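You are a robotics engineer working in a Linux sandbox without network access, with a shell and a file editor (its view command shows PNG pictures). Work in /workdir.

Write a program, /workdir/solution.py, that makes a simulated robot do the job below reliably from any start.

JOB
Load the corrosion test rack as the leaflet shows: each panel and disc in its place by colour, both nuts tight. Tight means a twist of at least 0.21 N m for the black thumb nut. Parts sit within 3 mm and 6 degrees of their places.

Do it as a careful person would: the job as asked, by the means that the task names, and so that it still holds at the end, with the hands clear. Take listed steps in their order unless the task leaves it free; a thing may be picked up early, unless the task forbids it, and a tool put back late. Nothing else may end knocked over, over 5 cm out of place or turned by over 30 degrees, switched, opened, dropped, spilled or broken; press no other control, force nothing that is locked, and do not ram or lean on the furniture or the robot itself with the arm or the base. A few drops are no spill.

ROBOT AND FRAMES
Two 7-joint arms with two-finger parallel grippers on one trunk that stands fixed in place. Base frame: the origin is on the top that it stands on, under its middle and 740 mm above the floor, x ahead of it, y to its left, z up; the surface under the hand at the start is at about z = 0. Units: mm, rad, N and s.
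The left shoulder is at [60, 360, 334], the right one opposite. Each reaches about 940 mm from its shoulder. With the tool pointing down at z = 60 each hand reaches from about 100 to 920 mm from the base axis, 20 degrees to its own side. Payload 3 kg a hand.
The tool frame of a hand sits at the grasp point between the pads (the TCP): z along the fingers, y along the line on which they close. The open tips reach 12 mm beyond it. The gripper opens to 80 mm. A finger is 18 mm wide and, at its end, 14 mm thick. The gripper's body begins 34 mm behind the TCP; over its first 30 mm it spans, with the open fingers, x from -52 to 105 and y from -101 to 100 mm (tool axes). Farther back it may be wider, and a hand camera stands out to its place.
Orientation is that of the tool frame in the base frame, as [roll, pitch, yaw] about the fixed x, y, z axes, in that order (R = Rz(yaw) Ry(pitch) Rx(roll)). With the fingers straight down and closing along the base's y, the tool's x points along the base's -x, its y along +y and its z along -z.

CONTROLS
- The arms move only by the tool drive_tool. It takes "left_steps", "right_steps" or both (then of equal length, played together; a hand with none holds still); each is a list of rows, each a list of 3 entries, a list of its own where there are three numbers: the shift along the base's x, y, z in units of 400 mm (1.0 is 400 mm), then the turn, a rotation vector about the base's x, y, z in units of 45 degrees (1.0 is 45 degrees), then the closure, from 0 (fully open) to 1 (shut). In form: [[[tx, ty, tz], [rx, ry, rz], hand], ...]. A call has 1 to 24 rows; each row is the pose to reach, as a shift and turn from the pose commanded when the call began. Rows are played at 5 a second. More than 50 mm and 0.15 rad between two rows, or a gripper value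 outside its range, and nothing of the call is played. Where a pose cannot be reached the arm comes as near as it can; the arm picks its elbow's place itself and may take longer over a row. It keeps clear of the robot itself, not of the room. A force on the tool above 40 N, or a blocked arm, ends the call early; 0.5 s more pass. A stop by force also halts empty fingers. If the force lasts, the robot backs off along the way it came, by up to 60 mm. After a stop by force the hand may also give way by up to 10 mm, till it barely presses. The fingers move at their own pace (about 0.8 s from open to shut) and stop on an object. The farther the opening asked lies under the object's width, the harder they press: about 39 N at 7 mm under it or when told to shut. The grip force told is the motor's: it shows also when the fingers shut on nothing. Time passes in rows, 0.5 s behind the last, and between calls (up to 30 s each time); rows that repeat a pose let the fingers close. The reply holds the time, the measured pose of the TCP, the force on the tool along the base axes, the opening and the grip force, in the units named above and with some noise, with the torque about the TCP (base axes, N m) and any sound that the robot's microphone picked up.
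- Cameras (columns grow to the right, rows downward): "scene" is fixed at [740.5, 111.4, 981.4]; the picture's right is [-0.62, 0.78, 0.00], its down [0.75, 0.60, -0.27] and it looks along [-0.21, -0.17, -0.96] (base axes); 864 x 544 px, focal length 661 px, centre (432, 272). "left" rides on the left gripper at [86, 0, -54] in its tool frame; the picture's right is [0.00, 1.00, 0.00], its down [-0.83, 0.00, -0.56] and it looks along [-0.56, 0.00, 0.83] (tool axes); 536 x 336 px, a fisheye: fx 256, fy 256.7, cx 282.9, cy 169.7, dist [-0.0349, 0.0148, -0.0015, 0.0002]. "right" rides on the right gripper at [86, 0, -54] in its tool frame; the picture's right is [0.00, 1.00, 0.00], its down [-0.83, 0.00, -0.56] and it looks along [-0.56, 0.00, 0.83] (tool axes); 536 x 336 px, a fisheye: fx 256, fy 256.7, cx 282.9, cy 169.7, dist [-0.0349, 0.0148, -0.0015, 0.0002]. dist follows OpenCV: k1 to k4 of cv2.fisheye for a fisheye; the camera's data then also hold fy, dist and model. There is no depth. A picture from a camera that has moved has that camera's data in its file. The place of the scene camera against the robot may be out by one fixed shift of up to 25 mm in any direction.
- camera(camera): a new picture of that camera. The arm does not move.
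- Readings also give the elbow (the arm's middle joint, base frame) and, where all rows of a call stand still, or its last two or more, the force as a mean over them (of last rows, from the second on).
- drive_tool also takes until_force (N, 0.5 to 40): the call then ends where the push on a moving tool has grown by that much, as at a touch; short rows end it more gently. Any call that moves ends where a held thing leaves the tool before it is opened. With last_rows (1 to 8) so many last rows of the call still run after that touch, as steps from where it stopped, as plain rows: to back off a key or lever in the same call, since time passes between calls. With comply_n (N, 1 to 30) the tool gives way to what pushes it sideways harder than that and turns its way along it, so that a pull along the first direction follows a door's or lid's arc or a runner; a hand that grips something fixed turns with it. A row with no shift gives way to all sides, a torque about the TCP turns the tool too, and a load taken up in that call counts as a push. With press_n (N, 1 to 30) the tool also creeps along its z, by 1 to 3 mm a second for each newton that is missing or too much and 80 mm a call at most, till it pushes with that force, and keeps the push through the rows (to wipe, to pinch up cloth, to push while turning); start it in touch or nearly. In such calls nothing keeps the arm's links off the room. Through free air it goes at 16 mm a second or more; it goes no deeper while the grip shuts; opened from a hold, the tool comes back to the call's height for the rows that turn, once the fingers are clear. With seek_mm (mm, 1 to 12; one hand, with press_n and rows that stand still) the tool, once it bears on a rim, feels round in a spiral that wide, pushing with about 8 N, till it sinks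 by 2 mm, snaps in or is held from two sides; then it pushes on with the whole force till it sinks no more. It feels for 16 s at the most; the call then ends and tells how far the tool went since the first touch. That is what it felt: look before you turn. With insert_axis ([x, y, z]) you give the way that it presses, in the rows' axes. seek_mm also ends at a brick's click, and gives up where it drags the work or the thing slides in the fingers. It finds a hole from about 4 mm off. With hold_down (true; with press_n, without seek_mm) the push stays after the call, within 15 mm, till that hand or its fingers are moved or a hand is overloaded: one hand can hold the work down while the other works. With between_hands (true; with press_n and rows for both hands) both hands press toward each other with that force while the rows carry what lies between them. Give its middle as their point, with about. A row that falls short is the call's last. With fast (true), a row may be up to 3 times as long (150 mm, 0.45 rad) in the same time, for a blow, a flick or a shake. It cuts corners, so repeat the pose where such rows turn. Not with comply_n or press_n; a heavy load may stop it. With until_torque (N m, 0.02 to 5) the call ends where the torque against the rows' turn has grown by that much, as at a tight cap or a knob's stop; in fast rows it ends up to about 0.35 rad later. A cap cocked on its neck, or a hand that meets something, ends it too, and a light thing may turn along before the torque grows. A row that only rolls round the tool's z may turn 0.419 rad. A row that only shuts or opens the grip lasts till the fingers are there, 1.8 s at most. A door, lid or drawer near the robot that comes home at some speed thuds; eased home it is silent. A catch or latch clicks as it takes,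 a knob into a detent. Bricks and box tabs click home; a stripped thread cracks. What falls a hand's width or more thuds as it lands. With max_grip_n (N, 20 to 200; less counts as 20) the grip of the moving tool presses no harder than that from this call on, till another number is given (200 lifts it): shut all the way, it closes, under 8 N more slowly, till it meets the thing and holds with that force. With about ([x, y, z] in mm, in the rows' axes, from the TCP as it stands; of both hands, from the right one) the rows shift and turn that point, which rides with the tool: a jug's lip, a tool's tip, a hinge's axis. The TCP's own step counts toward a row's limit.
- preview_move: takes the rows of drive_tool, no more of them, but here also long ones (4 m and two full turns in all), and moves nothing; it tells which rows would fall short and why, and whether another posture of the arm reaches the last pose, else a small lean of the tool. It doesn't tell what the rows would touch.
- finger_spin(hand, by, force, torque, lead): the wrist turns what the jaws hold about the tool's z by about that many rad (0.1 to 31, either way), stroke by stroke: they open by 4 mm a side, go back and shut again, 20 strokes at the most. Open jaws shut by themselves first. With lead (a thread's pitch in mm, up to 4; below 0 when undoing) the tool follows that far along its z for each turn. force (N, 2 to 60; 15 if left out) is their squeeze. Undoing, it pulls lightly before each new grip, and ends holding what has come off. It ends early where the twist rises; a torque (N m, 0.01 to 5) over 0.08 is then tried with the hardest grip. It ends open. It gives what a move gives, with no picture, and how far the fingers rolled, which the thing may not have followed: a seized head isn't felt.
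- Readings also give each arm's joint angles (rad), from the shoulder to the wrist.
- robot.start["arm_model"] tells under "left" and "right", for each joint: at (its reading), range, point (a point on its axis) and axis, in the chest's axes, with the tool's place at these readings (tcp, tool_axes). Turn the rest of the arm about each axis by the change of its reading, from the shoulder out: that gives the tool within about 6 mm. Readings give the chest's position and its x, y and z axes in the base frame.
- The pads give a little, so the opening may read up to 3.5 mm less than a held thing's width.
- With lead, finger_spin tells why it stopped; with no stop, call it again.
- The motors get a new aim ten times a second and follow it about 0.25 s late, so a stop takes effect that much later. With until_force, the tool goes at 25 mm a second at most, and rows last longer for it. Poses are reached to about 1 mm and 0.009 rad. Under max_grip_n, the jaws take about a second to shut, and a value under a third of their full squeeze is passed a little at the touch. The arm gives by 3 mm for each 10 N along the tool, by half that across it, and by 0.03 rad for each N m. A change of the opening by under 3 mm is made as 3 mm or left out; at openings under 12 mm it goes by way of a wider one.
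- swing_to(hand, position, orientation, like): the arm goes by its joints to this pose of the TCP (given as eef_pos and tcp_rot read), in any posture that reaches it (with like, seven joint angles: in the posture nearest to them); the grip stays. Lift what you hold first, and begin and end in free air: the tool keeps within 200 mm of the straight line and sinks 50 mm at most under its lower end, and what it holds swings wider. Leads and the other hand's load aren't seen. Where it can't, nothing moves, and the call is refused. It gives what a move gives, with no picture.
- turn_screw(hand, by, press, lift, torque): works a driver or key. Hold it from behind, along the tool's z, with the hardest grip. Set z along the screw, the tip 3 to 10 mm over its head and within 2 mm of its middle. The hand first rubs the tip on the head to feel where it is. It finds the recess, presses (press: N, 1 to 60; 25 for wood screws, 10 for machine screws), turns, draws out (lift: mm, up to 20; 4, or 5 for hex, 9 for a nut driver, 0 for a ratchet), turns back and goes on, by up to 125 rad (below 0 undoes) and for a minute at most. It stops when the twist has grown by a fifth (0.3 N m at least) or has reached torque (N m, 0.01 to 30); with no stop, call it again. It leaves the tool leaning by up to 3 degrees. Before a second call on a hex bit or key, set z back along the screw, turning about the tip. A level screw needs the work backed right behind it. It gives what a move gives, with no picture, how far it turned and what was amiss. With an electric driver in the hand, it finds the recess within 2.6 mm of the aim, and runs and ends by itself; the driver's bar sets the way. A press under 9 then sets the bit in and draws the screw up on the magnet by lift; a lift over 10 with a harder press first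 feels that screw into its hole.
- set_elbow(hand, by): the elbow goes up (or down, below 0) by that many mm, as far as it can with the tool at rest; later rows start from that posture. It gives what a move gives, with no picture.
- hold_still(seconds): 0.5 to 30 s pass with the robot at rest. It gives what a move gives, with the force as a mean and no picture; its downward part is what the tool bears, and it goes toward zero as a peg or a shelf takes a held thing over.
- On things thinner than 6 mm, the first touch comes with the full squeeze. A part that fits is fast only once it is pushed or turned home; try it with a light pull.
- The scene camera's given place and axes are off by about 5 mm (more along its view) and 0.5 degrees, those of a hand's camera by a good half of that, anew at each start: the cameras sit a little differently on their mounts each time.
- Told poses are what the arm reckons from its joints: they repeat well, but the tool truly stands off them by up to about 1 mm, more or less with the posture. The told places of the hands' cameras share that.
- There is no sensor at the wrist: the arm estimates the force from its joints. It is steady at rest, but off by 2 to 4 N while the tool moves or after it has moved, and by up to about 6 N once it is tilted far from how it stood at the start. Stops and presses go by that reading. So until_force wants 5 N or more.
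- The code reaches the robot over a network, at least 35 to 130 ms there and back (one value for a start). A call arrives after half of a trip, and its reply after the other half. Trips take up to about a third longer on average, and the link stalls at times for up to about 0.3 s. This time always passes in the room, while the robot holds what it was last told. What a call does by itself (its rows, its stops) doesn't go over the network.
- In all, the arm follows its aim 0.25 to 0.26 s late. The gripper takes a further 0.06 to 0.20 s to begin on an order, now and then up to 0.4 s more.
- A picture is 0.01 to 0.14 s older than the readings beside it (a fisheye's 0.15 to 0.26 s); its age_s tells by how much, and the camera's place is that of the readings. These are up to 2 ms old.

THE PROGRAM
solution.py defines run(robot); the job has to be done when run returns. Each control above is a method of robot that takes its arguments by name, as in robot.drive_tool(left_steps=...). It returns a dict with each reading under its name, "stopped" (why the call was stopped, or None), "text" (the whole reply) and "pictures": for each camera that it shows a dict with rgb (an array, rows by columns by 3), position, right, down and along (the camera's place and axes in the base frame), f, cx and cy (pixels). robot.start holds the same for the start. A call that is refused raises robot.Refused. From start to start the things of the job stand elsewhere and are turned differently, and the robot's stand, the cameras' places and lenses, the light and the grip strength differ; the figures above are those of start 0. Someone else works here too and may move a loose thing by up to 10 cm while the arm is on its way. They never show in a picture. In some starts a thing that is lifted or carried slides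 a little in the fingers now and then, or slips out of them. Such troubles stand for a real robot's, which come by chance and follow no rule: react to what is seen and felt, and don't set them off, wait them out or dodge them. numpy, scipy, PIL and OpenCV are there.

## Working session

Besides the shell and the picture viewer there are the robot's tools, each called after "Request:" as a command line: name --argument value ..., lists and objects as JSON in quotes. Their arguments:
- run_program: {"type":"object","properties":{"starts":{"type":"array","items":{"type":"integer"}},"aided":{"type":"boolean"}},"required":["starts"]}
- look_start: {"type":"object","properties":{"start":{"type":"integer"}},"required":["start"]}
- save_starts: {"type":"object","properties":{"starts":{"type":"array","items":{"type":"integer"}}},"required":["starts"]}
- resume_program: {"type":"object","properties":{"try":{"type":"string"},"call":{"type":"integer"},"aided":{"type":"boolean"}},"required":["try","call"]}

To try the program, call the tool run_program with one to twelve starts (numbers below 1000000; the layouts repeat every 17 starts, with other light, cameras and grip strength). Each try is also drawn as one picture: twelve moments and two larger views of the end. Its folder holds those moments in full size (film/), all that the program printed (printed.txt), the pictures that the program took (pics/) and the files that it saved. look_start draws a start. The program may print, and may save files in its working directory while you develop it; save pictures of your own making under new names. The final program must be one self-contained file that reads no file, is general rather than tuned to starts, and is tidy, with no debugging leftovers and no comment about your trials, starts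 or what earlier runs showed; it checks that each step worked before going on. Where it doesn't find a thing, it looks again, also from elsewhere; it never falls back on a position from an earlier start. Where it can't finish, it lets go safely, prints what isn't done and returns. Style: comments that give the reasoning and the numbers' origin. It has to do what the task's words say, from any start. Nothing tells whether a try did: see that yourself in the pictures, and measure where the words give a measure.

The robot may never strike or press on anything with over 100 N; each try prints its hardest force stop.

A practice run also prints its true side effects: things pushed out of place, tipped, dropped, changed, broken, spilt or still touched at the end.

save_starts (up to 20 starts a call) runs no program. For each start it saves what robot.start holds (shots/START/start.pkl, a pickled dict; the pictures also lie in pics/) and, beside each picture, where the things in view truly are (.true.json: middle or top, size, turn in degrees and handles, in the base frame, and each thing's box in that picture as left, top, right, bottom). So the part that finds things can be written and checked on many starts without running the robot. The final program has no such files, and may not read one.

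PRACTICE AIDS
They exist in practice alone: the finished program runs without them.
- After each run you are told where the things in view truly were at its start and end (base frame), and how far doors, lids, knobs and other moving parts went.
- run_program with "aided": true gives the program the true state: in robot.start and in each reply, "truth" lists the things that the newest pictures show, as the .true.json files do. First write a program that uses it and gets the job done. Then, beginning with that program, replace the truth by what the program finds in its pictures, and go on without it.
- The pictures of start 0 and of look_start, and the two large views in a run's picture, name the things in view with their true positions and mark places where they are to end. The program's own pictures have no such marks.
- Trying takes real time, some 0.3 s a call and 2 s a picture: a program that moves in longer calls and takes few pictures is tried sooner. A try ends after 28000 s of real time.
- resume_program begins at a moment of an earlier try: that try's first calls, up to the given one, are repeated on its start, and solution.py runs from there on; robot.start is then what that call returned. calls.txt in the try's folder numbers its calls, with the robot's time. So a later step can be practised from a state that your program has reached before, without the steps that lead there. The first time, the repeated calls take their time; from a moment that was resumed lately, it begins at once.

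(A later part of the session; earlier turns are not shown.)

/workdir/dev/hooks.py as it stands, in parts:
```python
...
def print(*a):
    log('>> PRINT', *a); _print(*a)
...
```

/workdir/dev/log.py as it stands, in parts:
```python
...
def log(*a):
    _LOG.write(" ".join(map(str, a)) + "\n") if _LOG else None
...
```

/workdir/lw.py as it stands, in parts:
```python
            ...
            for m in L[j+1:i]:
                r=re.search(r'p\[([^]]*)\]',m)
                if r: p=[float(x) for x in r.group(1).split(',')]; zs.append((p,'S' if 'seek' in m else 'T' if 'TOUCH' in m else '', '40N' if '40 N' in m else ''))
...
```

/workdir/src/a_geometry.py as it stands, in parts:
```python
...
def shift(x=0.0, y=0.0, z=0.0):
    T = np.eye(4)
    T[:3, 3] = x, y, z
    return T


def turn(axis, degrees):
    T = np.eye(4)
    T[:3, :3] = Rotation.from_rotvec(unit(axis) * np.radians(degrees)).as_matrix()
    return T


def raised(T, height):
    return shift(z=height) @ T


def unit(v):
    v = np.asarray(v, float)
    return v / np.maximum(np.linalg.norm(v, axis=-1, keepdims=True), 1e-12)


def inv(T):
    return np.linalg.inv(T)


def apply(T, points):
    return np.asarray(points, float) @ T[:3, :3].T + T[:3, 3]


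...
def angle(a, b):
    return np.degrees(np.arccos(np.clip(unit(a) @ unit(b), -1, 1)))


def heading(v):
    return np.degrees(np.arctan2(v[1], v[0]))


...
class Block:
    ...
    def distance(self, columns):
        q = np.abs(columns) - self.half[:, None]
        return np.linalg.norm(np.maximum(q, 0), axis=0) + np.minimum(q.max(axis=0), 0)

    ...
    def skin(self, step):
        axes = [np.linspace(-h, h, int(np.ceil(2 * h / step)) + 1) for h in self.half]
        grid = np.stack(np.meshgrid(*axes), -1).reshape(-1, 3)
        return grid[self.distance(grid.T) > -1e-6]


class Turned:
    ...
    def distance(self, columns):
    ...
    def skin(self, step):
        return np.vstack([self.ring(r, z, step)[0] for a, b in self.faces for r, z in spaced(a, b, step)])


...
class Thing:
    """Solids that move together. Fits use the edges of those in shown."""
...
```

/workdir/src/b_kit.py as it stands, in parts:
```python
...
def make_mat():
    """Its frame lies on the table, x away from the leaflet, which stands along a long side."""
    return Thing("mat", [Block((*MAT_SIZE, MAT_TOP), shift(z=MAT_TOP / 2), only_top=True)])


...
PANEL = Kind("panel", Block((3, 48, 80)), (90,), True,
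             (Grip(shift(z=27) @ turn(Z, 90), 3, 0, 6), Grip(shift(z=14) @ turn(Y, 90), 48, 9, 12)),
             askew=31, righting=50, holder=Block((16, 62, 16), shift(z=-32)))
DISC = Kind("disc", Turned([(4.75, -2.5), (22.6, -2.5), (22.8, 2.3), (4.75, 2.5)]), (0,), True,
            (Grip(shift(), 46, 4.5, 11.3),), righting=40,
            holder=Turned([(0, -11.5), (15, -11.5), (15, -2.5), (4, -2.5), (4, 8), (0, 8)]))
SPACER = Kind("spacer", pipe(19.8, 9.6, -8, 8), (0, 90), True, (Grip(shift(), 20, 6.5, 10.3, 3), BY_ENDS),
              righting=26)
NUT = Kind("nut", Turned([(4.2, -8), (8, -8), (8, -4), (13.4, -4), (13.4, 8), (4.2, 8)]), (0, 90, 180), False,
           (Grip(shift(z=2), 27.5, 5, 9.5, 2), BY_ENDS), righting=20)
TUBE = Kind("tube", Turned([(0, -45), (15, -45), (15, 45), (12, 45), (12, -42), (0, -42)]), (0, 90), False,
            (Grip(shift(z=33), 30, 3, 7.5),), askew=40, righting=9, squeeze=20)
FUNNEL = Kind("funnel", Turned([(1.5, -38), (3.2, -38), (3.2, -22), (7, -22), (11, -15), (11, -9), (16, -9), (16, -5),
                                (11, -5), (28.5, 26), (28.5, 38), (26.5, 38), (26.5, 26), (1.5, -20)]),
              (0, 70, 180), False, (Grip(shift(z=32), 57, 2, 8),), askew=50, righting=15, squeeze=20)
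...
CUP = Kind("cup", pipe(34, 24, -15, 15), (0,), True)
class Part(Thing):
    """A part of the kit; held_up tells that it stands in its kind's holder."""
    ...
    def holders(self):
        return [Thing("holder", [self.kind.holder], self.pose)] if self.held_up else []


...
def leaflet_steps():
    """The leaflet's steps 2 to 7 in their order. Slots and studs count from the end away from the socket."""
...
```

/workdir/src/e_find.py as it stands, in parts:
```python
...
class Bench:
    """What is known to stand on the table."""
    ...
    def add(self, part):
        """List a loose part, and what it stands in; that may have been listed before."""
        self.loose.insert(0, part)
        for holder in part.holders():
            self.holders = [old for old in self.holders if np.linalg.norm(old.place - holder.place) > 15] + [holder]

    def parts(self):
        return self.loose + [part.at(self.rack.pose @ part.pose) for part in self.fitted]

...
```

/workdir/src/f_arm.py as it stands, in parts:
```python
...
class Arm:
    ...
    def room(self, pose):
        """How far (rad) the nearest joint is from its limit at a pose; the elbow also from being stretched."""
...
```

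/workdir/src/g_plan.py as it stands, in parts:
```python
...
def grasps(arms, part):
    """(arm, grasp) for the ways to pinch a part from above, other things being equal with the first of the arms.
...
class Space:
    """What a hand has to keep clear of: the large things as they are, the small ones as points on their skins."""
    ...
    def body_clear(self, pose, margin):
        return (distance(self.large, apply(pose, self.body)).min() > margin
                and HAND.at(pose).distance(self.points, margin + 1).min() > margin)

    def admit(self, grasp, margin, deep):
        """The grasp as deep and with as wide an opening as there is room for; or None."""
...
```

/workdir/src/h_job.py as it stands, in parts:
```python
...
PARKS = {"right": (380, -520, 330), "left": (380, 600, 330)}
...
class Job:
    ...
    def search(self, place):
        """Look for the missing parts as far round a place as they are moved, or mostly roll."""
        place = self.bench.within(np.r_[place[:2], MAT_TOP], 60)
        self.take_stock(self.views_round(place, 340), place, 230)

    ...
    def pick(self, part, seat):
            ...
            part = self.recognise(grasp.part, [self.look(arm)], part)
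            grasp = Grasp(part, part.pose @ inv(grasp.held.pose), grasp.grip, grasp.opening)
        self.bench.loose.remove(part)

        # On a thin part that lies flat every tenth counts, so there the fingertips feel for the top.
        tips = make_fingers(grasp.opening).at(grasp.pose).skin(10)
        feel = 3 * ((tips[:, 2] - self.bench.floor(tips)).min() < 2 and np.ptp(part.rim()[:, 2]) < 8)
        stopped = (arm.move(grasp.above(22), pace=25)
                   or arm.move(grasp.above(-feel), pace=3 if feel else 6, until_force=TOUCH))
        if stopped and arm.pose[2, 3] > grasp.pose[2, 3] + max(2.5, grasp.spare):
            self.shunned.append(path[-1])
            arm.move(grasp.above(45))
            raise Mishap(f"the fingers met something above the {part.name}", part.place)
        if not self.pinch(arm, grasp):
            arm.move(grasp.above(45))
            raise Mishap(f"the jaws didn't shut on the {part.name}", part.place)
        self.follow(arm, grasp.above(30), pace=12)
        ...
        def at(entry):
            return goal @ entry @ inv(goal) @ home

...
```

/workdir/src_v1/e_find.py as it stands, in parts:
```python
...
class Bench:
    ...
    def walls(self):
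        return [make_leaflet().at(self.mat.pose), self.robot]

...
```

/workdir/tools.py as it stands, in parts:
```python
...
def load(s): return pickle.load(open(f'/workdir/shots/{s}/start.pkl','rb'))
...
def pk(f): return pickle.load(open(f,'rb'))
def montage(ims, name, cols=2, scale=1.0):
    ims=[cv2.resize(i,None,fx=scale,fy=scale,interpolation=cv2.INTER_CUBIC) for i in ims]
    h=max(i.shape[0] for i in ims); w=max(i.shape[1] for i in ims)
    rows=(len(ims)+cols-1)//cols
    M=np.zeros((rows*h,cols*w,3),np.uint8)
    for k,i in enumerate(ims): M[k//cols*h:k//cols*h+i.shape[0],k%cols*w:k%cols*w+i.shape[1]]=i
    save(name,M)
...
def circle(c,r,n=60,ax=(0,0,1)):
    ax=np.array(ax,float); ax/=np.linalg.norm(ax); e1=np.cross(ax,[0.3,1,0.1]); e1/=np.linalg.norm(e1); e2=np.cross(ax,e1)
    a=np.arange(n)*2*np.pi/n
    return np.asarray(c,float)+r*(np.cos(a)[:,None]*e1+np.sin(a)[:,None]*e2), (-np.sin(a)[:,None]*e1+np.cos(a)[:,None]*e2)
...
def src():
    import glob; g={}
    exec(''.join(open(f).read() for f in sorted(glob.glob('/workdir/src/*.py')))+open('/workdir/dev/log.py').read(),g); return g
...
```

```bash
cd /workdir; grep -h -B2 "held thing left the tool" runs/0*/log.txt | grep -v "^--" | grep "left the tool\|PICKED" | sed 's/ q\[[^]]*\]//; s/ F\[[^]]*\]//; s/ T-*[0-9.]* / /; s/ held .*//; s/stopped in//; s/the held thing left the tool//' | cut -c1-150; echo; for s in 204 205 206 207 208 209 210; do echo == $s; grep "DROPPED.*panel\|inspect.*panel\|NO PLAN\|HANDED" runs/027_start$s/log.txt | sed 's/inspect .* -> /-> /' | uniq | cut -c1-120 | head -14; done
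```

```text
>> PICKED 0s steel disc [464.9 -245.0 19.6] z[-0.00 -0.00 1.00] h0.1 H right stage None like 0.36
#163 t301 drive r n11  p[464.8, -245.8, 146.3] gap0.0/29  row 3: the
>> PICKED 0s white spacer [547.9 -296.5 15.7] z[0.00 0.00 1.00] h-5.8 right stage None like 0.68
#284 t484 drive r n19  p[528.1, -171.5, 152.4] gap0.0/30  row 10: the
>> PICKED 0s brass disc [389.1 -246.1 19.7] z[0.00 0.00 1.00] h-3.4 H right stage None like 0.80
#437 t712 drive r n15  p[409.9, -202.1, 149.1] gap0.0/2  row 6: the
#166 t368 drive l n4  p[279.1, 88.0, 111.1] gap0.0/24  row 4: the
#190 t403 drive l n4  p[458.8, 300.4, 104.8] e[162, 339, 644] gap0.0/30  row 4: the
#244 t489 drive r n4  p[465.0, -245.9, 54.4] e[227, -348, 614] gap19.4/0  row 4: the
>> PICKED 0s orange funnel [574.0 210.0 47.3] z[0.01 -0.00 1.00] h-14.8 left stage None
#593 t1345 drive l n11  p[568.8, 201.8, 208.6] e[173, 318, 637] gap40.6/0  row 4: the
#192 t423 drive r n4  p[321.1, -42.5, 128.3] gap0.0/19  row 4: the
#245 t492 drive r n4  p[608.2, -233.5, 54.0] gap6.5/0  row 4: the
#281 t542 drive r n4  p[601.4, -333.6, 53.9] gap21.0/0  row 4: the
>> PICKED 0s copper disc [526.7 -152.4 19.2] z[0.00 0.00 1.00] h-2.6 H right stage None
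#404 t780 drive r n8  p[502.8, -101.9, 149.5] gap6.8/0  row 5: the
#441 t837 drive r n4  p[472.4, -204.8, 53.8] gap14.3/0  row 4: the
#595 t1381 drive r n4  p[349.7, 280.6, 109.0] gap44.0/0  row 4: the
#620 t1450 drive r n4  p[350.8, 279.8, 109.3] gap43.7/0  row 4: the
>> PICKED 0s white spacer [622.5 -383.5 15.7] z[0.00 0.00 1.00] h-8.7 right stage None
#395 t750 drive r n15  p[587.4, -326.5, 152.1] gap0.0/27  row 6: the
>> PICKED 0s white spacer [624.1 -411.9 17.4] z[-0.70 0.72 -0.00] h-46.1 right stage 79.89673430420798
#454 t856 drive r n23  p[627.1, -415.4, 160.3] gap0.0/27  row 6: the
>> PICKED 0s copper disc [567.7 -298.4 19.9] z[0.00 0.00 1.00] h-0.0 H right stage None
#295 t608 drive r n14  p[534.3, -227.8, 149.3] gap12.6/0  row 6: the
#367 t730 drive r n4  p[502.2, -26.3, 71.9] gap0.0/21  row 4: the
>> PICKED 0s white tube [263.1 353.7 52.8] z[0.01 -0.00 1.00] h0.0 right stage None
#418 t822 drive r n8  p[264.9, 354.8, 216.9] gap10.5/0  row 3: the
#145 t376 drive r n4  p[244.1, 123.7, 105.8] gap0.0/24  row 4: the
>> PICKED 0s steel disc [465.0 -445.7 19.4] z[-0.00 -0.00 1.00] h-0.0 H right stage None
#276 t588 drive r n8  p[465.4, -444.5, 146.2] gap21.1/0  row 3: the
#348 t677 drive r n3 press_n=8 seek_mm=4 insert_axis=[-0.0, -0.0, -1.0] p[499.0, -102.8, 121.3] gap7.6/26  row 3: the

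== 204
>> DROPPED red panel [389.8 141.4 205.3]
>> -> red panel [354.0 139.6 9.5] z[-0.11 0.99 0.00] h10.2
>> NO PLAN 0s red panel [354.0 139.6 9.5] z[-0.11 0.99 0.00] h10.2
>> DROPPED green panel [404.7 146.5 204.3]
>> -> green panel [323.5 107.3 1.7] z[-0.23 0.97 0.00] h44.5
>> NO PLAN 0s green panel [323.5 107.3 1.7] z[-0.23 0.97 0.00] h44.5
>> NO PLAN 5s orange funnel [538.4 189.8 26.4] z[-0.19 0.93 0.31] h101.3
== 205
>> -> white panel [244.1 124.5 49.0] z[-0.00 0.00 1.00] h44.8 H
>> DROPPED red panel [220.9  44.  205.7]
>> -> red panel [168.2 147.2 9.9] z[-0.68 0.73 -0.00] h-120.5
>> NO PLAN 0s red panel [168.2 147.2 9.9] z[-0.68 0.73 -0.00] h-120.5
>> DROPPED green panel [211.8 124.  205. ]
>> -> green panel [190.3 127.2 10.6] z[-0.68 0.73 0.01] h153.3
>> NO PLAN 1s green panel [190.3 127.2 10.6] z[-0.68 0.73 0.01] h153.3
== 206
>> -> white panel [243.9 123.5 48.8] z[0.00 0.01 1.00] h44.7 H
>> DROPPED red panel [221.4  43.4 205.4]
>> -> red panel [144.1 124.8 50.9] z[0.71 -0.71 0.00] h44.8
>> NO PLAN 0s red panel [144.1 124.8 50.9] z[0.71 -0.71 0.00] h44.8
>> -> white panel [243.7 123.7 48.7] z[-0.00 0.01 1.00] h44.7 H
>> -> blue panel [595.1 16.6 8.5] z[0.99 0.12 0.00] h-41.1
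>> NO PLAN 1s blue panel [595.1 16.6 8.5] z[0.99 0.12 0.00] h-41.1
>> DROPPED green panel [197.7 153.6 205.7]
>> -> green panel [211.3 222.3 18.3] z[0.54 0.82 -0.19] h-131.0
>> NO PLAN 0s green panel [211.3 222.3 18.3] z[0.54 0.82 -0.19] h-131.0
== 207
>> -> white panel [458.7 15.6 48.0] z[0.01 -0.00 1.00] h0.2 H
>> DROPPED red panel [ 388.5 -119.6  205.2]
>> -> red panel [339.2 -60.9 9.6] z[1.00 0.07 0.01] h-26.3
>> NO PLAN 0s red panel [339.2 -60.9 9.6] z[1.00 0.07 0.01] h-26.3
>> DROPPED green panel [403.3 -52.6 203.8]
>> -> green panel [372.1 10.1 25.1] z[0.85 -0.23 0.47] h-1.2
>> HANDED right [-0.4 0.1 26.7] z[0.01 -0.00 -1.00] h-89.8
== 208
>> DROPPED red panel [385.9 136.3 204.8]
>> -> red panel [419.4 283.6 6.9] z[0.06 0.99 -0.15] h-99.0
>> HANDED right [0.0 0.1 27.1] z[-0.00 -0.00 -1.00] h-89.3
>> DROPPED blue panel [386.3  60.  204.8]
>> -> blue panel [341.0 152.0 9.8] z[-0.15 0.99 0.00] h22.0
>> NO PLAN 0s blue panel [341.0 152.0 9.8] z[-0.15 0.99 0.00] h22.0
== 209
>> DROPPED red panel [197.7  65.2 205. ]
>> -> red panel [155.7 103.8 66.2] z[0.15 -0.15 0.98] h46.3
>> DROPPED blue panel [311.1 -38.7 164.7]
>> -> blue panel [297.0 -86.4 9.1] z[-0.85 0.52 -0.00] h-109.2
>> NO PLAN 0s blue panel [297.0 -86.4 9.1] z[-0.85 0.52 -0.00] h-109.2
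>> -> None
>> -> green panel [263.7 -5.1 48.3] z[0.03 -0.04 1.00] h42.4 H
>> NO PLAN 0s white tube [253.1 267.4 22.7] z[0.26 0.97 0.00] h-105.4
== 210
>> DROPPED red panel [384.7 167.9 204.6]
>> -> None
>> DROPPED blue panel [387.8  33.  206. ]
>> -> blue panel [351.1 23.3 9.6] z[0.05 1.00 -0.00] h-9.4
>> NO PLAN 0s blue panel [351.1 23.3 9.6] z[0.05 1.00 -0.00] h-9.4
>> NO PLAN 0s orange funnel [487.1 -58.5 42.8] z[-0.85 -0.39 0.35] h-157.3
```

```bash
cd /workdir && cat show.py mix.py; cat tools.py | head -60
```

```text
# show.py RUN N... [-o] : montage of hand pictures (call numbers; negative = from the end); -o overlays the believed state
from tools import *
import sys,glob
g=src(); globals().update(g)
KINDS={k.name:k for k in (PANEL,DISC,SPACER,NUT,TUBE,FUNNEL,CUP)}
def state(run,n):
    p=pic(f'runs/{run}/p{n:03d}.pkl'); s=pk(f'runs/{run}/s{n:03d}.pkl'); v=View(p,s['mount']); v.tool=s['tool']
    b=Bench(make_mat().at(s['mat']),[np.array((60,360,334)),np.array((60,-360,334))]); b.rack=b.rack.at(s['rack'])
    v.hand=[PALM.at(s['tool']),make_fingers(s['gap']).at(s['tool'])]
    b.loose=[Part(KINDS[k],c,T,h) for k,c,T,h in s['loose']]; b.fitted=[Part(KINDS[k],c,T) for k,c,T in s['fitted']]; b.holders=[h for q in b.loose for h in q.holders()]; v.cast=s.get('cast',0.0)
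    v.held=s['held'] and Part(KINDS[s['held'][0]],s['held'][1],s['tool']@s['held'][2]); v.bench=b; v.n=n
    return v
def numbers(run): return sorted(int(f.split('/p')[-1][:-4]) for f in glob.glob(f'runs/{run}/p*.pkl'))
if __name__=='__main__':
    run=sys.argv[1]; a=[x for x in sys.argv[2:] if x[0]!='-' or x[1].isdigit()]; N=numbers(run); ims=[]
    sc=1.5 if '-b' in sys.argv else 1
    for x in map(int,a):
        v=state(run,N[x] if x<0 else min(N,key=lambda n:abs(n-x)))
        im=overlay(v,[v.bench.rack,*v.bench.parts()]+([v.held] if v.held else []),sc=2) if '-o' in sys.argv else np.ascontiguousarray(v.rgb[::-1,::-1])
        im=cv2.resize(im,(int(536*sc),int(336*sc)),interpolation=cv2.INTER_AREA); cv2.putText(im,str(v.n),(5,18),0,0.6,(255,255,0),2); ims.append(im)
    montage(ims,'m.png',2 if sc>1 or len(ims)==4 else min(3,len(ims)),1)
# mix.py run:N ... [-o] [-b]: montage across runs
import sys; from show import *
ims=[]; sc=1.5 if '-b' in sys.argv else 1
for a in sys.argv[1:]:
    if a[0]=='-': continue
    r,n=a.split(':'); run=[d.split('/')[-1] for d in glob.glob('runs/'+r.replace('_','_start'))][0]; N=numbers(run); v=state(run,min(N,key=lambda k:abs(k-int(n))))
    im=overlay(v,[v.bench.rack,*v.bench.parts()]+([v.held] if v.held else []),sc=2) if '-o' in sys.argv else np.ascontiguousarray(v.rgb[::-1,::-1])
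    im=cv2.resize(im,(int(536*sc),int(336*sc)),interpolation=cv2.INTER_AREA); cv2.putText(im,f'{r}:{v.n}',(5,18),0,0.6,(255,255,0),2); ims.append(im)
montage(ims,'m.png',2 if sc>1 or len(ims)==4 else min(3,len(ims)),1)
import pickle, json, numpy as np, cv2
def load(s): return pickle.load(open(f'/workdir/shots/{s}/start.pkl','rb'))
def truth(s): return json.load(open(f'/workdir/shots/{s}/pics/000_scene.true.json'))['things']
def save(name, rgb): cv2.imwrite('/workdir/v/'+name, np.ascontiguousarray(rgb[...,::-1]))
def pk(f): return pickle.load(open(f,'rb'))
def montage(ims, name, cols=2, scale=1.0):
    ims=[cv2.resize(i,None,fx=scale,fy=scale,interpolation=cv2.INTER_CUBIC) for i in ims]
    h=max(i.shape[0] for i in ims); w=max(i.shape[1] for i in ims)
    rows=(len(ims)+cols-1)//cols
    M=np.zeros((rows*h,cols*w,3),np.uint8)
    for k,i in enumerate(ims): M[k//cols*h:k//cols*h+i.shape[0],k%cols*w:k%cols*w+i.shape[1]]=i
    save(name,M)
class Cam:
    def __init__(s,p):
        s.p=np.array(p['position'],float); s.R=np.array([p['right'],p['down'],p['along']],float).T
        u,_,vt=np.linalg.svd(s.R); s.R=u@vt
        s.f=p['f']; s.fy=p.get('fy',p['f']); s.cx=p['cx']; s.cy=p['cy']; s.k=p.get('dist') if p.get('model')=='fisheye' else None
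        s.rgb=p.get('rgb')
    def proj(s,P):
        q=(np.asarray(P,float)-s.p)@s.R
        if s.k is None: return np.stack([s.f*q[...,0]/q[...,2]+s.cx,s.fy*q[...,1]/q[...,2]+s.cy],-1)
        r=np.hypot(q[...,0],q[...,1])+1e-12; t=np.arctan2(r,q[...,2]); k=s.k
        td=t*(1+k[0]*t**2+k[1]*t**4+k[2]*t**6+k[3]*t**8)
        return np.stack([s.f*td*q[...,0]/r+s.cx,s.fy*td*q[...,1]/r+s.cy],-1)
    def ray(s,uv):
        uv=np.asarray(uv,float); x=(uv[...,0]-s.cx)/s.f; y=(uv[...,1]-s.cy)/s.fy
        if s.k is None: d=np.stack([x,y,np.ones_like(x)],-1)
        else:
            td=np.hypot(x,y)+1e-12; t=td.copy(); k=s.k
            for _ in range(8): t=td/(1+k[0]*t**2+k[1]*t**4+k[2]*t**6+k[3]*t**8)
            d=np.stack([np.sin(t)*x/td,np.sin(t)*y/td,np.cos(t)],-1)
        d=d@s.R.T; return d/np.linalg.norm(d,axis=-1,keepdims=True)
    def on(s,uv,z):
        d=s.ray(uv); return s.p+d*((z-s.p[2])/d[...,2])[...,None]
    def warp(s,o,ex,ey,w,h,res=0.25):
        X,Y=np.meshgrid(np.arange(0,w,res),np.arange(0,h,res))
        P=np.asarray(o,float)+X[...,None]*np.asarray(ex,float)+Y[...,None]*np.asarray(ey,float)
        uv=s.proj(P).astype(np.float32)
        return cv2.remap(s.rgb,uv[...,0],uv[...,1],cv2.INTER_CUBIC)
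def tri(obs):
    A=np.zeros((3,3)); b=np.zeros(3)
    for c,uv in obs:
        d=c.ray(uv); M=np.eye(3)-np.outer(d,d); A+=M; b+=M@c.p
    P=np.linalg.solve(A,b); return P,[np.round(c.proj(P)-uv,1) for c,uv in obs]
from scipy.spatial.transform import Rotation as Rot
from scipy.optimize import least_squares
from scipy import ndimage as ndi
def fixed(p,m):
    c=Cam(p); c.p=c.p+c.R@m[:3]; c.R=c.R@Rot.from_rotvec(m[3:6]).as_matrix(); return c
def circle(c,r,n=60,ax=(0,0,1)):
    ax=np.array(ax,float); ax/=np.linalg.norm(ax); e1=np.cross(ax,[0.3,1,0.1]); e1/=np.linalg.norm(e1); e2=np.cross(ax,e1)
    a=np.arange(n)*2*np.pi/n
    return np.asarray(c,float)+r*(np.cos(a)[:,None]*e1+np.sin(a)[:,None]*e2), (-np.sin(a)[:,None]*e1+np.cos(a)[:,None]*e2)
def edges(cam,P,T,rng=5):
    uv=cam.proj(P); t=cam.proj(P+0.2*T)-uv; t/=np.linalg.norm(t,axis=1,keepdims=True); n=np.stack([t[:,1],-t[:,0]],1)
    s=np.arange(-rng-1,rng+1.01,0.25)
    G=uv[:,None]+s[None,:,None]*n[:,None]
    im=cv2.GaussianBlur(cam.rgb.astype(np.float32),(0,0),0.7)
    pr=cv2.remap(im,G[...,0].astype(np.float32),G[...,1].astype(np.float32),cv2.INTER_CUBIC)
    g=np.linalg.norm(pr[:,4:]-pr[:,:-4],axis=2); ss=s[2:-2]
```

```bash
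cd /workdir && cat > np1.py <<'E'
# the NO PLAN states of run 027: restore, and say why
from tools import *
import sys,time,glob,types,re
g=src(); globals().update(g)
KINDS={k.name:k for k in (PANEL,DISC,SPACER,NUT,TUBE,FUNNEL,CUP)}
def job_at(run,n):
    s=int(run.split('start')[1]); st=load(s%17); rb=types.SimpleNamespace(start=st); job=Job.__new__(Job); job.robot=rb; job.arms=[Arm(rb,k) for k in PARKS]
    N=sorted(int(f.split('/s')[-1][:-4]) for f in glob.glob(f'runs/{run}/s*.pkl')); k=max(k for k in N if k<=n); s=pk(f'runs/{run}/s{k:03d}.pkl')
    b=job.bench=Bench(make_mat().at(s['mat']),[a.shoulder for a in job.arms]); b.rack=b.rack.at(s['rack'])
    b.loose=[Part(KINDS[k],c,T,h) for k,c,T,h in s['loose']]; b.fitted=[Part(KINDS[k],c,T) for k,c,T in s['fitted']]
    for name,T in s['holders']: b.holders.append(Thing('holder',[(PANEL if T[2,3]>30 else DISC).holder],T) if name=='holder' else Part(CUP,'white',T))
    job.todo=list(leaflet_steps()); job.done=[]; job.shunned=[]; job.denied=[]; job.parked=set(); job.confirmed=None
    return job
def cases(prefix='027'):
    for f in sorted(glob.glob(f'runs/{prefix}_*/log.txt')):
        n=0
        for l in open(f):
            if l[0]=='#': n=int(l[1:].split()[0])
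            if l.startswith('>> NO PLAN'): yield f.split('/')[1],n,l.strip()
def part_of(job,l):
    w=l.split(); colour,kind=w[4],KINDS[w[5]]; P=[float(x) for x in re.search(r'\[([^]]*)\]',l).group(1).split()]
    c=[p for p in job.bench.loose if p.kind is kind and p.colour==colour]
    if c: return min(c,key=lambda p:np.linalg.norm(p.place-P))
    ax=unit([float(x) for x in re.search(r'z\[([^]]*)\]',l).group(1).split()])
    p=Part(kind,colour,shift(*P)@turn(Z,heading(ax))@turn(Y,angle(ax,Z))); job.bench.add(p); return p
def plot(job,part,sc=1.0):
    b=job.bench; im=np.full((440,820,3),255,np.uint8); M=inv(b.mat.pose)
    def px(P): q=apply(M,P); return np.c_[q[:,1]+400,q[:,0]+240].astype(int)
    for th,c in [(b.mat,(200,220,230)),(b.rack,(150,150,150))]+[(h,(0,160,0)) for h in b.holders]+[(p,(0,0,255)) for p in b.parts()]+[(part,(255,0,0))]:
        for s in th.solids[:1]: cv2.polylines(im,[cv2.convexHull(px(apply(th.pose@s.at,s.skin(5))).astype(np.int32))],True,c,2)
    cv2.line(im,(100,30),(750,30),(0,0,0),1)
    for a in job.arms: cv2.circle(im,tuple(int(x) for x in px(a.shoulder[None])[0]),110,(0,0,0),1)
    return im
if __name__=='__main__':
  ims=[]
  for run,n,l in cases():
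    job=job_at(run,n); p=part_of(job,l); sp=Space(job.bench,p); why=Counter()
    for arm,gr in grasps(job.arms,p):
        if not sp.body_clear(gr.pose,6): why['leaflet' if distance(job.bench.walls[:1],apply(gr.pose,sp.body)).min()<6 else 'body-large' if distance(sp.large,apply(gr.pose,sp.body)).min()<6 else 'body-small']+=1
        elif not sp.admit(gr,1.5,False): why['fingers']+=1
        elif min(arm.room(gr.pose),arm.room(raised(gr.pose,130)))<=0.1: why['reach']+=1
        else: why['onward']+=1
    print(run,n,p.name,apply(inv(job.bench.mat.pose),p.place).round(),round(p.tilt),dict(why))
    im=plot(job,p); cv2.putText(im,f'{run[-3:]}:{n}',(5,430),0,1,(0,0,0),2); ims.append(im)
  montage(ims,'m.png',3,0.55)
E
python3 np1.py
```

```text
027_start204 112 red panel [-152.  130.   10.] 90 {'leaflet': 60}
027_start204 224 green panel [-183.   98.    2.] 90 {'leaflet': 60}
027_start204 927 orange funnel [ 32. 180.  26.] 72 {'reach': 16, 'onward': 22, 'body-large': 12, 'body-small': 6}
027_start205 119 red panel [-83. 274.  10.] 90 {'body-small': 22, 'body-large': 38}
027_start205 219 green panel [-81. 244.  11.] 89 {'fingers': 28, 'body-small': 4, 'body-large': 24}
027_start206 130 red panel [-116.  276.   51.] 90 {'body-large': 26, 'body-small': 38}
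027_start206 290 blue panel [ 127. -118.    9.] 90 {'fingers': 26, 'body-large': 24, 'body-small': 10}
027_start206 329 green panel [  1. 298.  18.] 79 {'body-large': 56}
027_start207 114 red panel [-166.  129.   10.] 90 {'leaflet': 30, 'body-small': 8, 'fingers': 4, 'body-large': 18}
027_start208 228 blue panel [-163.  242.   10.] 90 {'leaflet': 60}
027_start209 214 blue panel [-156.   17.    9.] 90 {'leaflet': 60}
027_start209 558 white tube [ 61. 300.  23.] 90 {'body-large': 60}
027_start209 558 white tube [ 61. 300.  23.] 90 {'body-large': 60}
027_start210 661 blue panel [-154.  114.   10.] 90 {'leaflet': 60}
027_start210 1075 orange funnel [-18.  32.  43.] 69 {'body-small': 52, 'body-large': 4}
027_start210 1075 orange funnel [-18.  32.  43.] 69 {'body-small': 52, 'body-large': 4}
```

View /workdir/v/m.png

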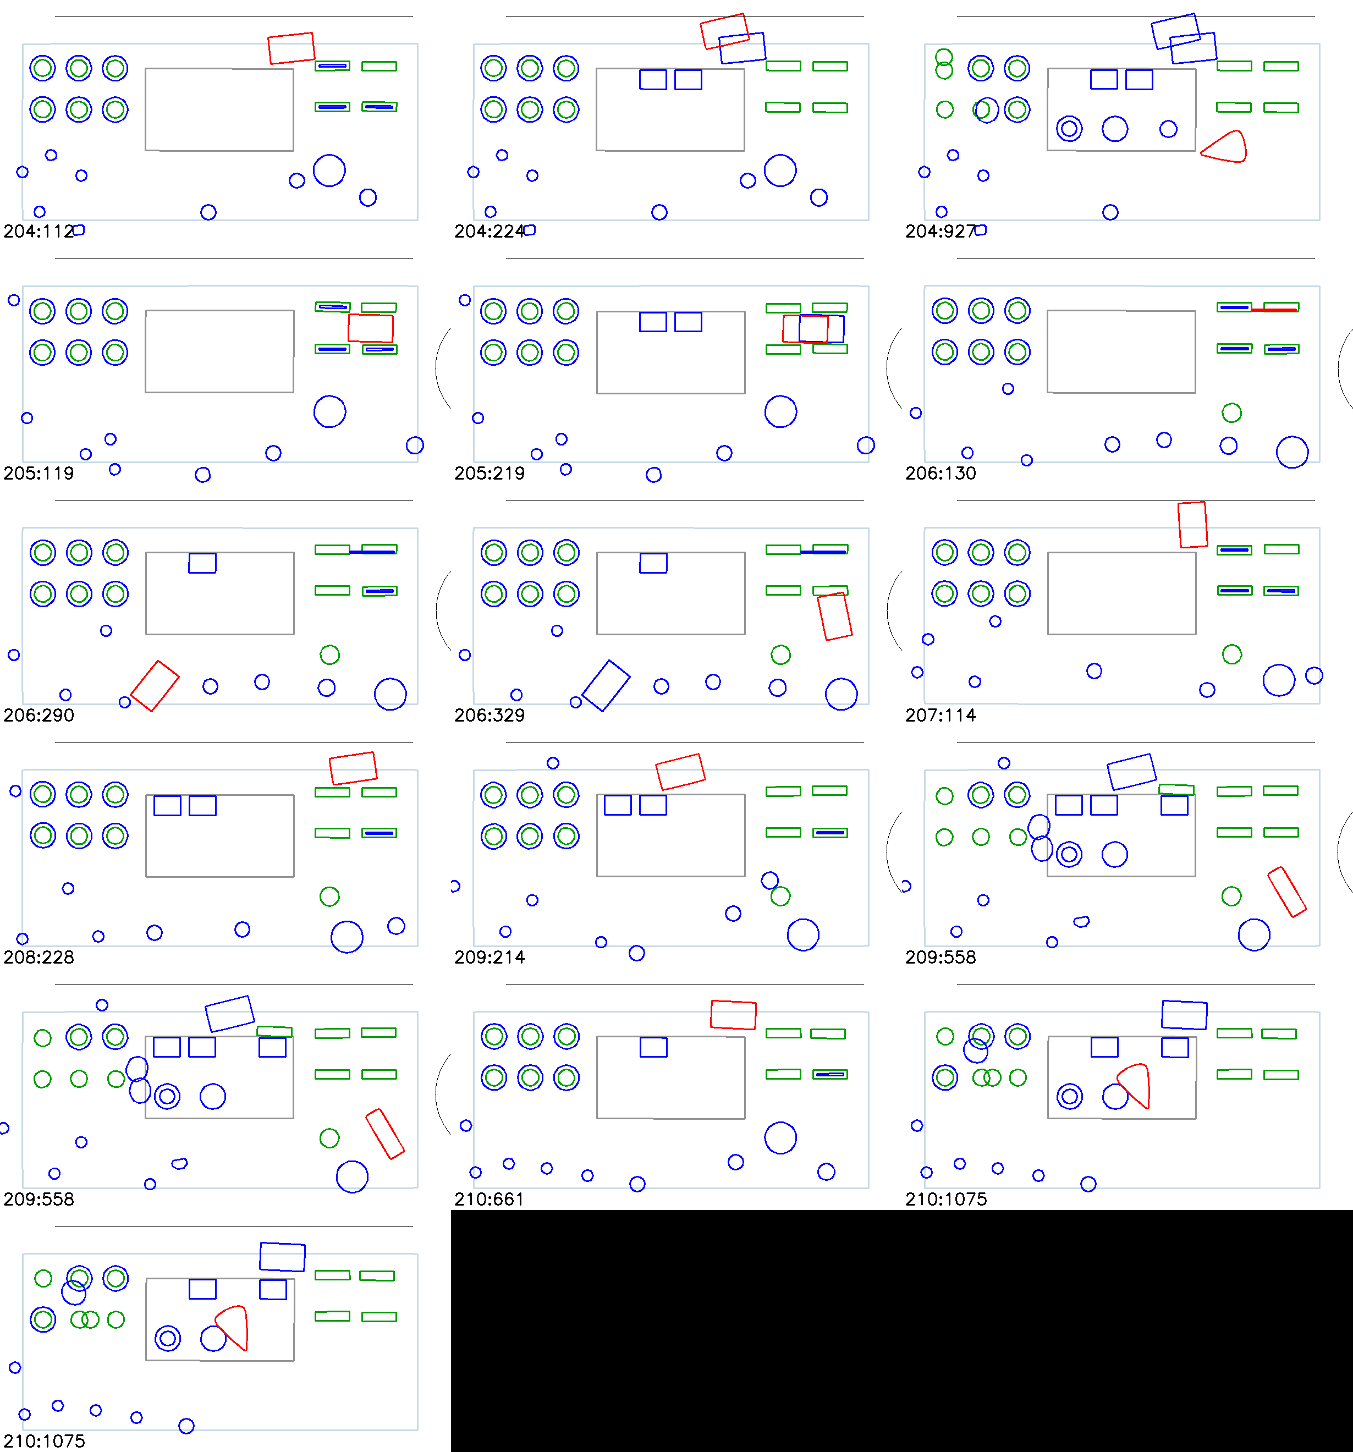

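```bash
cd /workdir && f=runs/027_start206/log.txt; n=$(grep -n "PICKED.*blue panel" $f | head -1 | cut -d: -f1); sed -n "$((n-8)),$((n+62))p" $f | sed 's/ q\[[^]]*\]//; s/ T-*[0-9.]* / /; s/drive //; s/until_force=/uf/; s/stopped in //' | cut -c1-200
```

```text
#195 t460 r n21  p[202.0, 68.1, 149.6] F[-0.4, -0.1, -0.8] gap10.9/0  
#196 camera right
>> recognise blue panel [190.9 70.6 47.3] z[0.00 0.00 1.00] h45.0 H -> [191.1 70.8 48.7] z[-0.00 -0.00 1.00] h45.1 0.67
#198 t463 r n9  p[190.8, 70.4, 120.6] F[0.3, -1.0, 0.0] gap16.9/0  
#199 t464 r n2  p[190.4, 70.7, 97.5] F[-0.1, -0.9, 0.3] gap16.9/0  
#200 t466 r n5 uf9 p[191.5, 71.2, 76.0] F[-0.2, -0.9, 0.0] gap16.9/0  
#201 t467 r n1 max_grip_n=200.0 p[191.5, 71.2, 76.0] F[-0.5, -0.9, 0.2] gap3.1/31  
#202 t468 r n4  p[191.0, 70.7, 105.8] F[0.2, 0.4, -1.9] gap2.1/31  
>> PICKED 0s blue panel [190.9 70.6 47.3] z[0.00 0.00 1.00] h45.0 H right stage None held [-0.0 -0.0 27.3] z[-0.00 0.00 -1.00] h-90.0
#204 t472 r n12  p[310.6, -39.1, 125.3] F[-0.3, -0.6, -0.8] gap2.1/31  
#205 camera right
>> sight [-0.0 -0.0 27.7] z[-0.00 0.01 -1.00] h-90.5 agree 0.61 0.62 0.53 True rack [392.4 -17.8 0.0] z[0.00 0.00 1.00] h44.8 TRUE held [-0.8 -0.3 44.9] tilt 24
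#206 t473 r n2  p[312.0, -37.8, 122.3] F[-4.5, -1.8, 6.6] gap2.1/31  
#207 t474 r n6 uf9 p[312.0, -37.4, 121.3] F[0.0, -0.4, -1.6] gap2.1/31 row 2: TOUCH 
#208 t475 r n2  p[312.9, -38.8, 121.7] F[-0.1, -0.4, -1.0] gap2.1/30  
#209 t476 r n6 uf9 p[312.5, -38.0, 121.0] F[0.6, -0.6, -0.8] gap2.1/31 row 2: TOUCH 
#210 t477 r n2  p[312.4, -39.4, 121.3] F[-0.5, -0.4, -2.0] gap2.1/31  
#211 t478 r n6 uf9 p[312.4, -39.4, 120.6] F[-1.2, -0.7, -1.2] gap2.1/31 row 2: TOUCH 
#212 t479 r n2  p[312.5, -37.2, 121.4] F[-1.2, -1.7, -0.7] gap2.1/31  
#213 t480 r n6 uf9 p[312.6, -36.7, 120.1] F[-0.6, 0.3, -1.5] gap2.1/31 row 2: TOUCH 
#214 t481 r n2  p[311.4, -38.4, 121.4] F[-1.5, 1.2, -1.3] gap2.1/31  
#215 t482 r n6 uf9 p[311.1, -38.3, 119.3] F[-1.7, 0.9, -0.3] gap2.1/31 row 3: TOUCH 
#216 t483 r n2  p[313.7, -36.6, 121.8] F[-5.1, 1.4, -1.5] gap2.1/31  
#217 t484 r n6 uf9 p[313.3, -35.6, 120.1] F[-6.2, 1.2, 1.9] gap2.1/31 row 3: TOUCH 
#218 t485 r n2  p[310.8, -39.6, 120.4] F[-3.5, 3.6, -0.9] gap2.1/32  
#219 t486 r n6 uf9 p[311.8, -38.2, 119.0] F[-3.3, 2.1, -1.5] gap2.1/31 row 3: TOUCH 
#220 t487 r n2  p[310.0, -42.4, 128.6] F[-1.3, 1.7, -1.6] gap2.1/31  
>> LOWER blue panel in slot 3 False
#221 t488 r n2  p[310.9, -40.3, 125.3] F[-3.1, 1.2, 0.3] gap2.1/30  
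#222 camera right
>> sight [-0.0 -0.1 37.6] z[-0.00 0.00 -1.00] h-90.5 agree 0.61 0.68 0.52 True rack [392.6 -17.8 0.0] z[0.00 0.00 1.00] h44.8 TRUE held [ 3.2  0.  42.7] tilt 29
#223 t489 r n2  p[309.3, -39.6, 129.7] F[-0.3, -0.5, -1.0] gap2.1/31  
#224 t491 r n6 uf9 p[311.5, -37.4, 119.2] F[-0.9, -0.8, -1.2] gap2.1/31  
#225 t493 r n5 uf18 p[304.7, -30.0, 118.3] F[0.5, -0.8, -0.7] gap2.1/31  
#226 t494 r n8 uf18 p[310.3, -36.2, 118.9] F[-0.3, -0.8, -0.9] gap2.1/30 row 6: TOUCH 
#227 t496 r n6 uf18 p[310.8, -36.0, 118.6] F[-1.5, -0.2, 1.8] gap2.3/32 row 4: TOUCH 
#228 t497 r n7 uf9 p[310.5, -35.4, 118.3] F[-0.6, -0.7, -0.5] gap2.3/32 row 2: TOUCH 
#229 t498 r n3  p[307.2, -38.4, 130.7] F[-0.5, -0.1, -1.8] gap2.3/31  
>> LOWER blue panel in slot 3 False
#230 t499 r n3  p[305.9, -39.1, 134.4] F[-2.9, 0.9, -1.5] gap2.3/31  
#231 camera right
>> sight [-0.0 -0.3 37.8] z[-0.00 -0.00 -1.00] h-89.7 agree 0.73 0.72 0.56 True rack [392.6 -18.0 0.0] z[0.00 0.00 1.00] h44.8 TRUE held [ 8.4 -0.2 40.4] tilt 34
#232 t500 r n2  p[305.9, -38.7, 130.5] F[-6.2, 2.7, 0.2] gap2.3/31  
#233 t502 r n6 uf9 p[309.7, -35.7, 119.5] F[-5.6, 2.5, 1.2] gap2.3/31  
#234 t504 r n5 uf18 p[304.2, -29.2, 118.2] F[-0.2, -1.8, -0.6] gap2.3/31  
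#235 t506 r n8 uf18 p[313.9, -40.4, 119.3] F[-0.2, -0.3, -0.9] gap2.3/32 row 8: TOUCH 
#236 t507 r n4 uf18 p[314.8, -41.2, 119.8] F[-3.0, -1.8, 5.2] gap2.3/31 row 4: TOUCH 
#237 t508 r n6 uf9 p[314.6, -41.1, 119.3] F[-1.0, 0.0, -1.8] gap2.3/31 row 2: TOUCH 
#238 t509 r n3  p[312.4, -44.6, 131.7] F[-0.3, -0.3, -1.8] gap2.3/32  
>> LOWER blue panel in slot 3 False
#239 t510 r n3  p[305.8, -39.8, 135.3] F[-2.9, 0.4, -1.6] gap2.3/31  
#240 camera right
>> sight [-0.0 -0.5 37.9] z[-0.00 0.00 -1.00] h-89.3 agree 0.73 0.75 0.56 True rack [392.4 -18.2 0.0] z[0.00 0.00 1.00] h44.8 TRUE held [ 8.  -1.  39.9] tilt 35
#241 t512 r n2  p[306.2, -38.3, 130.5] F[-4.4, 0.7, 0.3] gap2.3/31  
#242 t513 r n6 uf9 p[309.4, -35.6, 119.0] F[-4.5, 3.1, 1.2] gap2.3/31  
#243 t515 r n5 uf18 p[303.1, -29.3, 118.2] F[0.1, -1.5, -1.7] gap2.3/31  
#244 t517 r n8 uf18 p[315.2, -40.8, 119.1] F[-0.2, -1.2, -1.3] gap2.3/32 row 8: TOUCH 
#245 t519 r n4 uf18 p[315.4, -42.9, 119.0] F[-0.5, -1.3, -2.2] gap2.3/31 row 4: TOUCH 
#246 t520 r n6 uf9 p[315.4, -42.9, 118.9] F[-0.7, -1.0, -2.2] gap2.3/31 row 2: TOUCH 
#247 t521 r n3  p[312.0, -46.4, 131.3] F[-0.1, -1.2, -1.0] gap2.3/31  
>> LOWER blue panel in slot 3 False
>> PRINT Trying again: the blue panel in slot 3 won't go in.
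#249 t526 r n19  p[600.3, 18.2, 87.1] F[0.3, 1.4, -1.6] gap2.3/31  
#250 t528 set_e r n0 by=300 p[600.6, 18.2, 87.8] F[-0.2, 1.0, -1.1] gap2.3/31  
#251 t530 r n7 uf6 p[602.2, 17.5, 70.9] F[-0.3, 1.3, 1.1] gap2.3/31 row 7: TOUCH 
#252 t531 r n1  p[602.2, 17.5, 70.8] F[-0.8, 1.2, -0.2] gap11.2/0  
#253 t532 r n2  p[602.2, 17.5, 70.8] F[-0.6, 1.2, -0.1] gap11.2/0  
#254 t534 r n4  p[631.0, 8.9, 104.1] F[-1.1, 0.9, -1.3] gap11.2/0  
#255 t536 r n24  p[630.0, 8.4, 295.7] F[0.8, 0.6, -1.1] gap11.2/0  
#256 preview_move left hand would fall short: row 7, 8 (row 7: the arm would meet the other arm; short by 47.0 mm and 0.14 rad; no clear posture reaches the last pose from here; 
#257 preview_move left hand would fall short: row 7, 8 (row 7: the arm would meet the other arm; short by 51.0 mm and 0.175 rad; no clear posture reaches the last pose from here;
```

```bash
cd /workdir && cat > sl.py <<'E'
import glob,re,sys,numpy as np
V=lambda s: np.array([float(x) for x in s.split()])
for f in sorted(sum((glob.glob(f'runs/{a}*/log.txt') for a in sys.argv[1:]),[])):
    last=None
    for l in open(f):
        if l.startswith('>> PICKED') and 'held [' in l: last=(l.split()[3]+' '+l.split()[4],V(re.search(r'held \[([^]]*)\]',l).group(1)))
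        if l.startswith('>> HANDED'): last=None
        if l.startswith('>> sight') and last:
            s=V(re.search(r'sight \[([^]]*)\]',l).group(1)); t=re.search(r'TRUE held \[([^]]*)\]',l); t=V(t.group(1)) if t else None
            if np.linalg.norm(s-last[1])>3 or t is not None and np.linalg.norm(t-last[1])>2.5:
                print(f[5:17],last[0],'pick',last[1],'seen',(s-last[1]).round(1),'true',None if t is None else (t-last[1]).round(1), re.search(r'agree \S+ \S+',l).group(0))
            last=None
E
python3 sl.py 023 026 027
```

```text
023_start87/ black nut pick [-0.1  0.   7.2] seen [ 1.8  0.6 -2.4] true None agree 0.48 0.53
023_start87/ black nut pick [-0.4 -0.   6.6] seen [ 2.   0.4 -2.7] true None agree 0.53 0.57
023_start90/ white spacer pick [ 0.2 -0.   6.1] seen [-4.5  1.1  1.6] true None agree 0.48 0.57
023_start93/ white spacer pick [-0.3 -0.   6.5] seen [-3.2  0.3  0.5] true None agree 0.66 0.66
023_start98/ red panel pick [ 0.2  0.1 27. ] seen [ 0.   1.1 -3.1] true None agree 0.72 0.80
023_start98/ white panel pick [-0.5 -0.  27.1] seen [0.  1.3 8.4] true None agree 0.65 0.75
023_start98/ blue panel pick [ 0.4  0.1 27.2] seen [0.  0.7 9.3] true None agree 0.49 0.73
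023_start98/ green panel pick [ 0.2  0.1 26.8] seen [0.  0.6 8.8] true None agree 0.52 0.68
026_start110 white spacer pick [-0.2 -0.   6.5] seen [-0.8 -0.3  5.6] true None agree 0.17 0.62
026_start111 white spacer pick [0.  0.  6.8] seen [-1.8 -0.1  2.7] true None agree 0.61 0.61
026_start112 steel disc pick [0.  0.  4.4] seen [-3.2 -0.8  0.6] true None agree 0.60 0.71
027_start204 copper disc pick [-0.   0.   5.1] seen [-3.5 -0.1  3.1] true [-1.5 -0.3  1.6] agree 0.45 0.68
027_start205 copper disc pick [-0.1  0.   4.7] seen [1.7 0.2 0.5] true [2.7 1.5 2. ] agree 0.33 0.78
027_start206 blue panel pick [-0.  -0.  27.3] seen [0.  0.  0.4] true [-0.8 -0.3 17.6] agree 0.61 0.62
027_start208 white panel pick [-0.2 -0.  27.1] seen [ 0.  -0.5  0.4] true [ 2.9 -0.1 -0.3] agree 0.81 0.81
027_start208 steel disc pick [-0.1 -0.   6. ] seen [ 6.9 -0.3 -2.6] true [ 7.8  0.1 -2.6] agree 0.28 0.52
027_start208 copper disc pick [ 0.2 -0.   4.8] seen [2.2 0.  1.5] true [1.6 0.4 2.8] agree 0.30 0.42
027_start210 steel disc pick [ 0.2 -0.   4.6] seen [-2.6  0.2 -1.5] true [0.7 0.1 1.2] agree 0.35 0.48
```

```bash
cd /workdir && python3 mix.py 027_206:205 027_206:222 027_206:231 027_205:170 -o -b
```

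```text
(no output)
```

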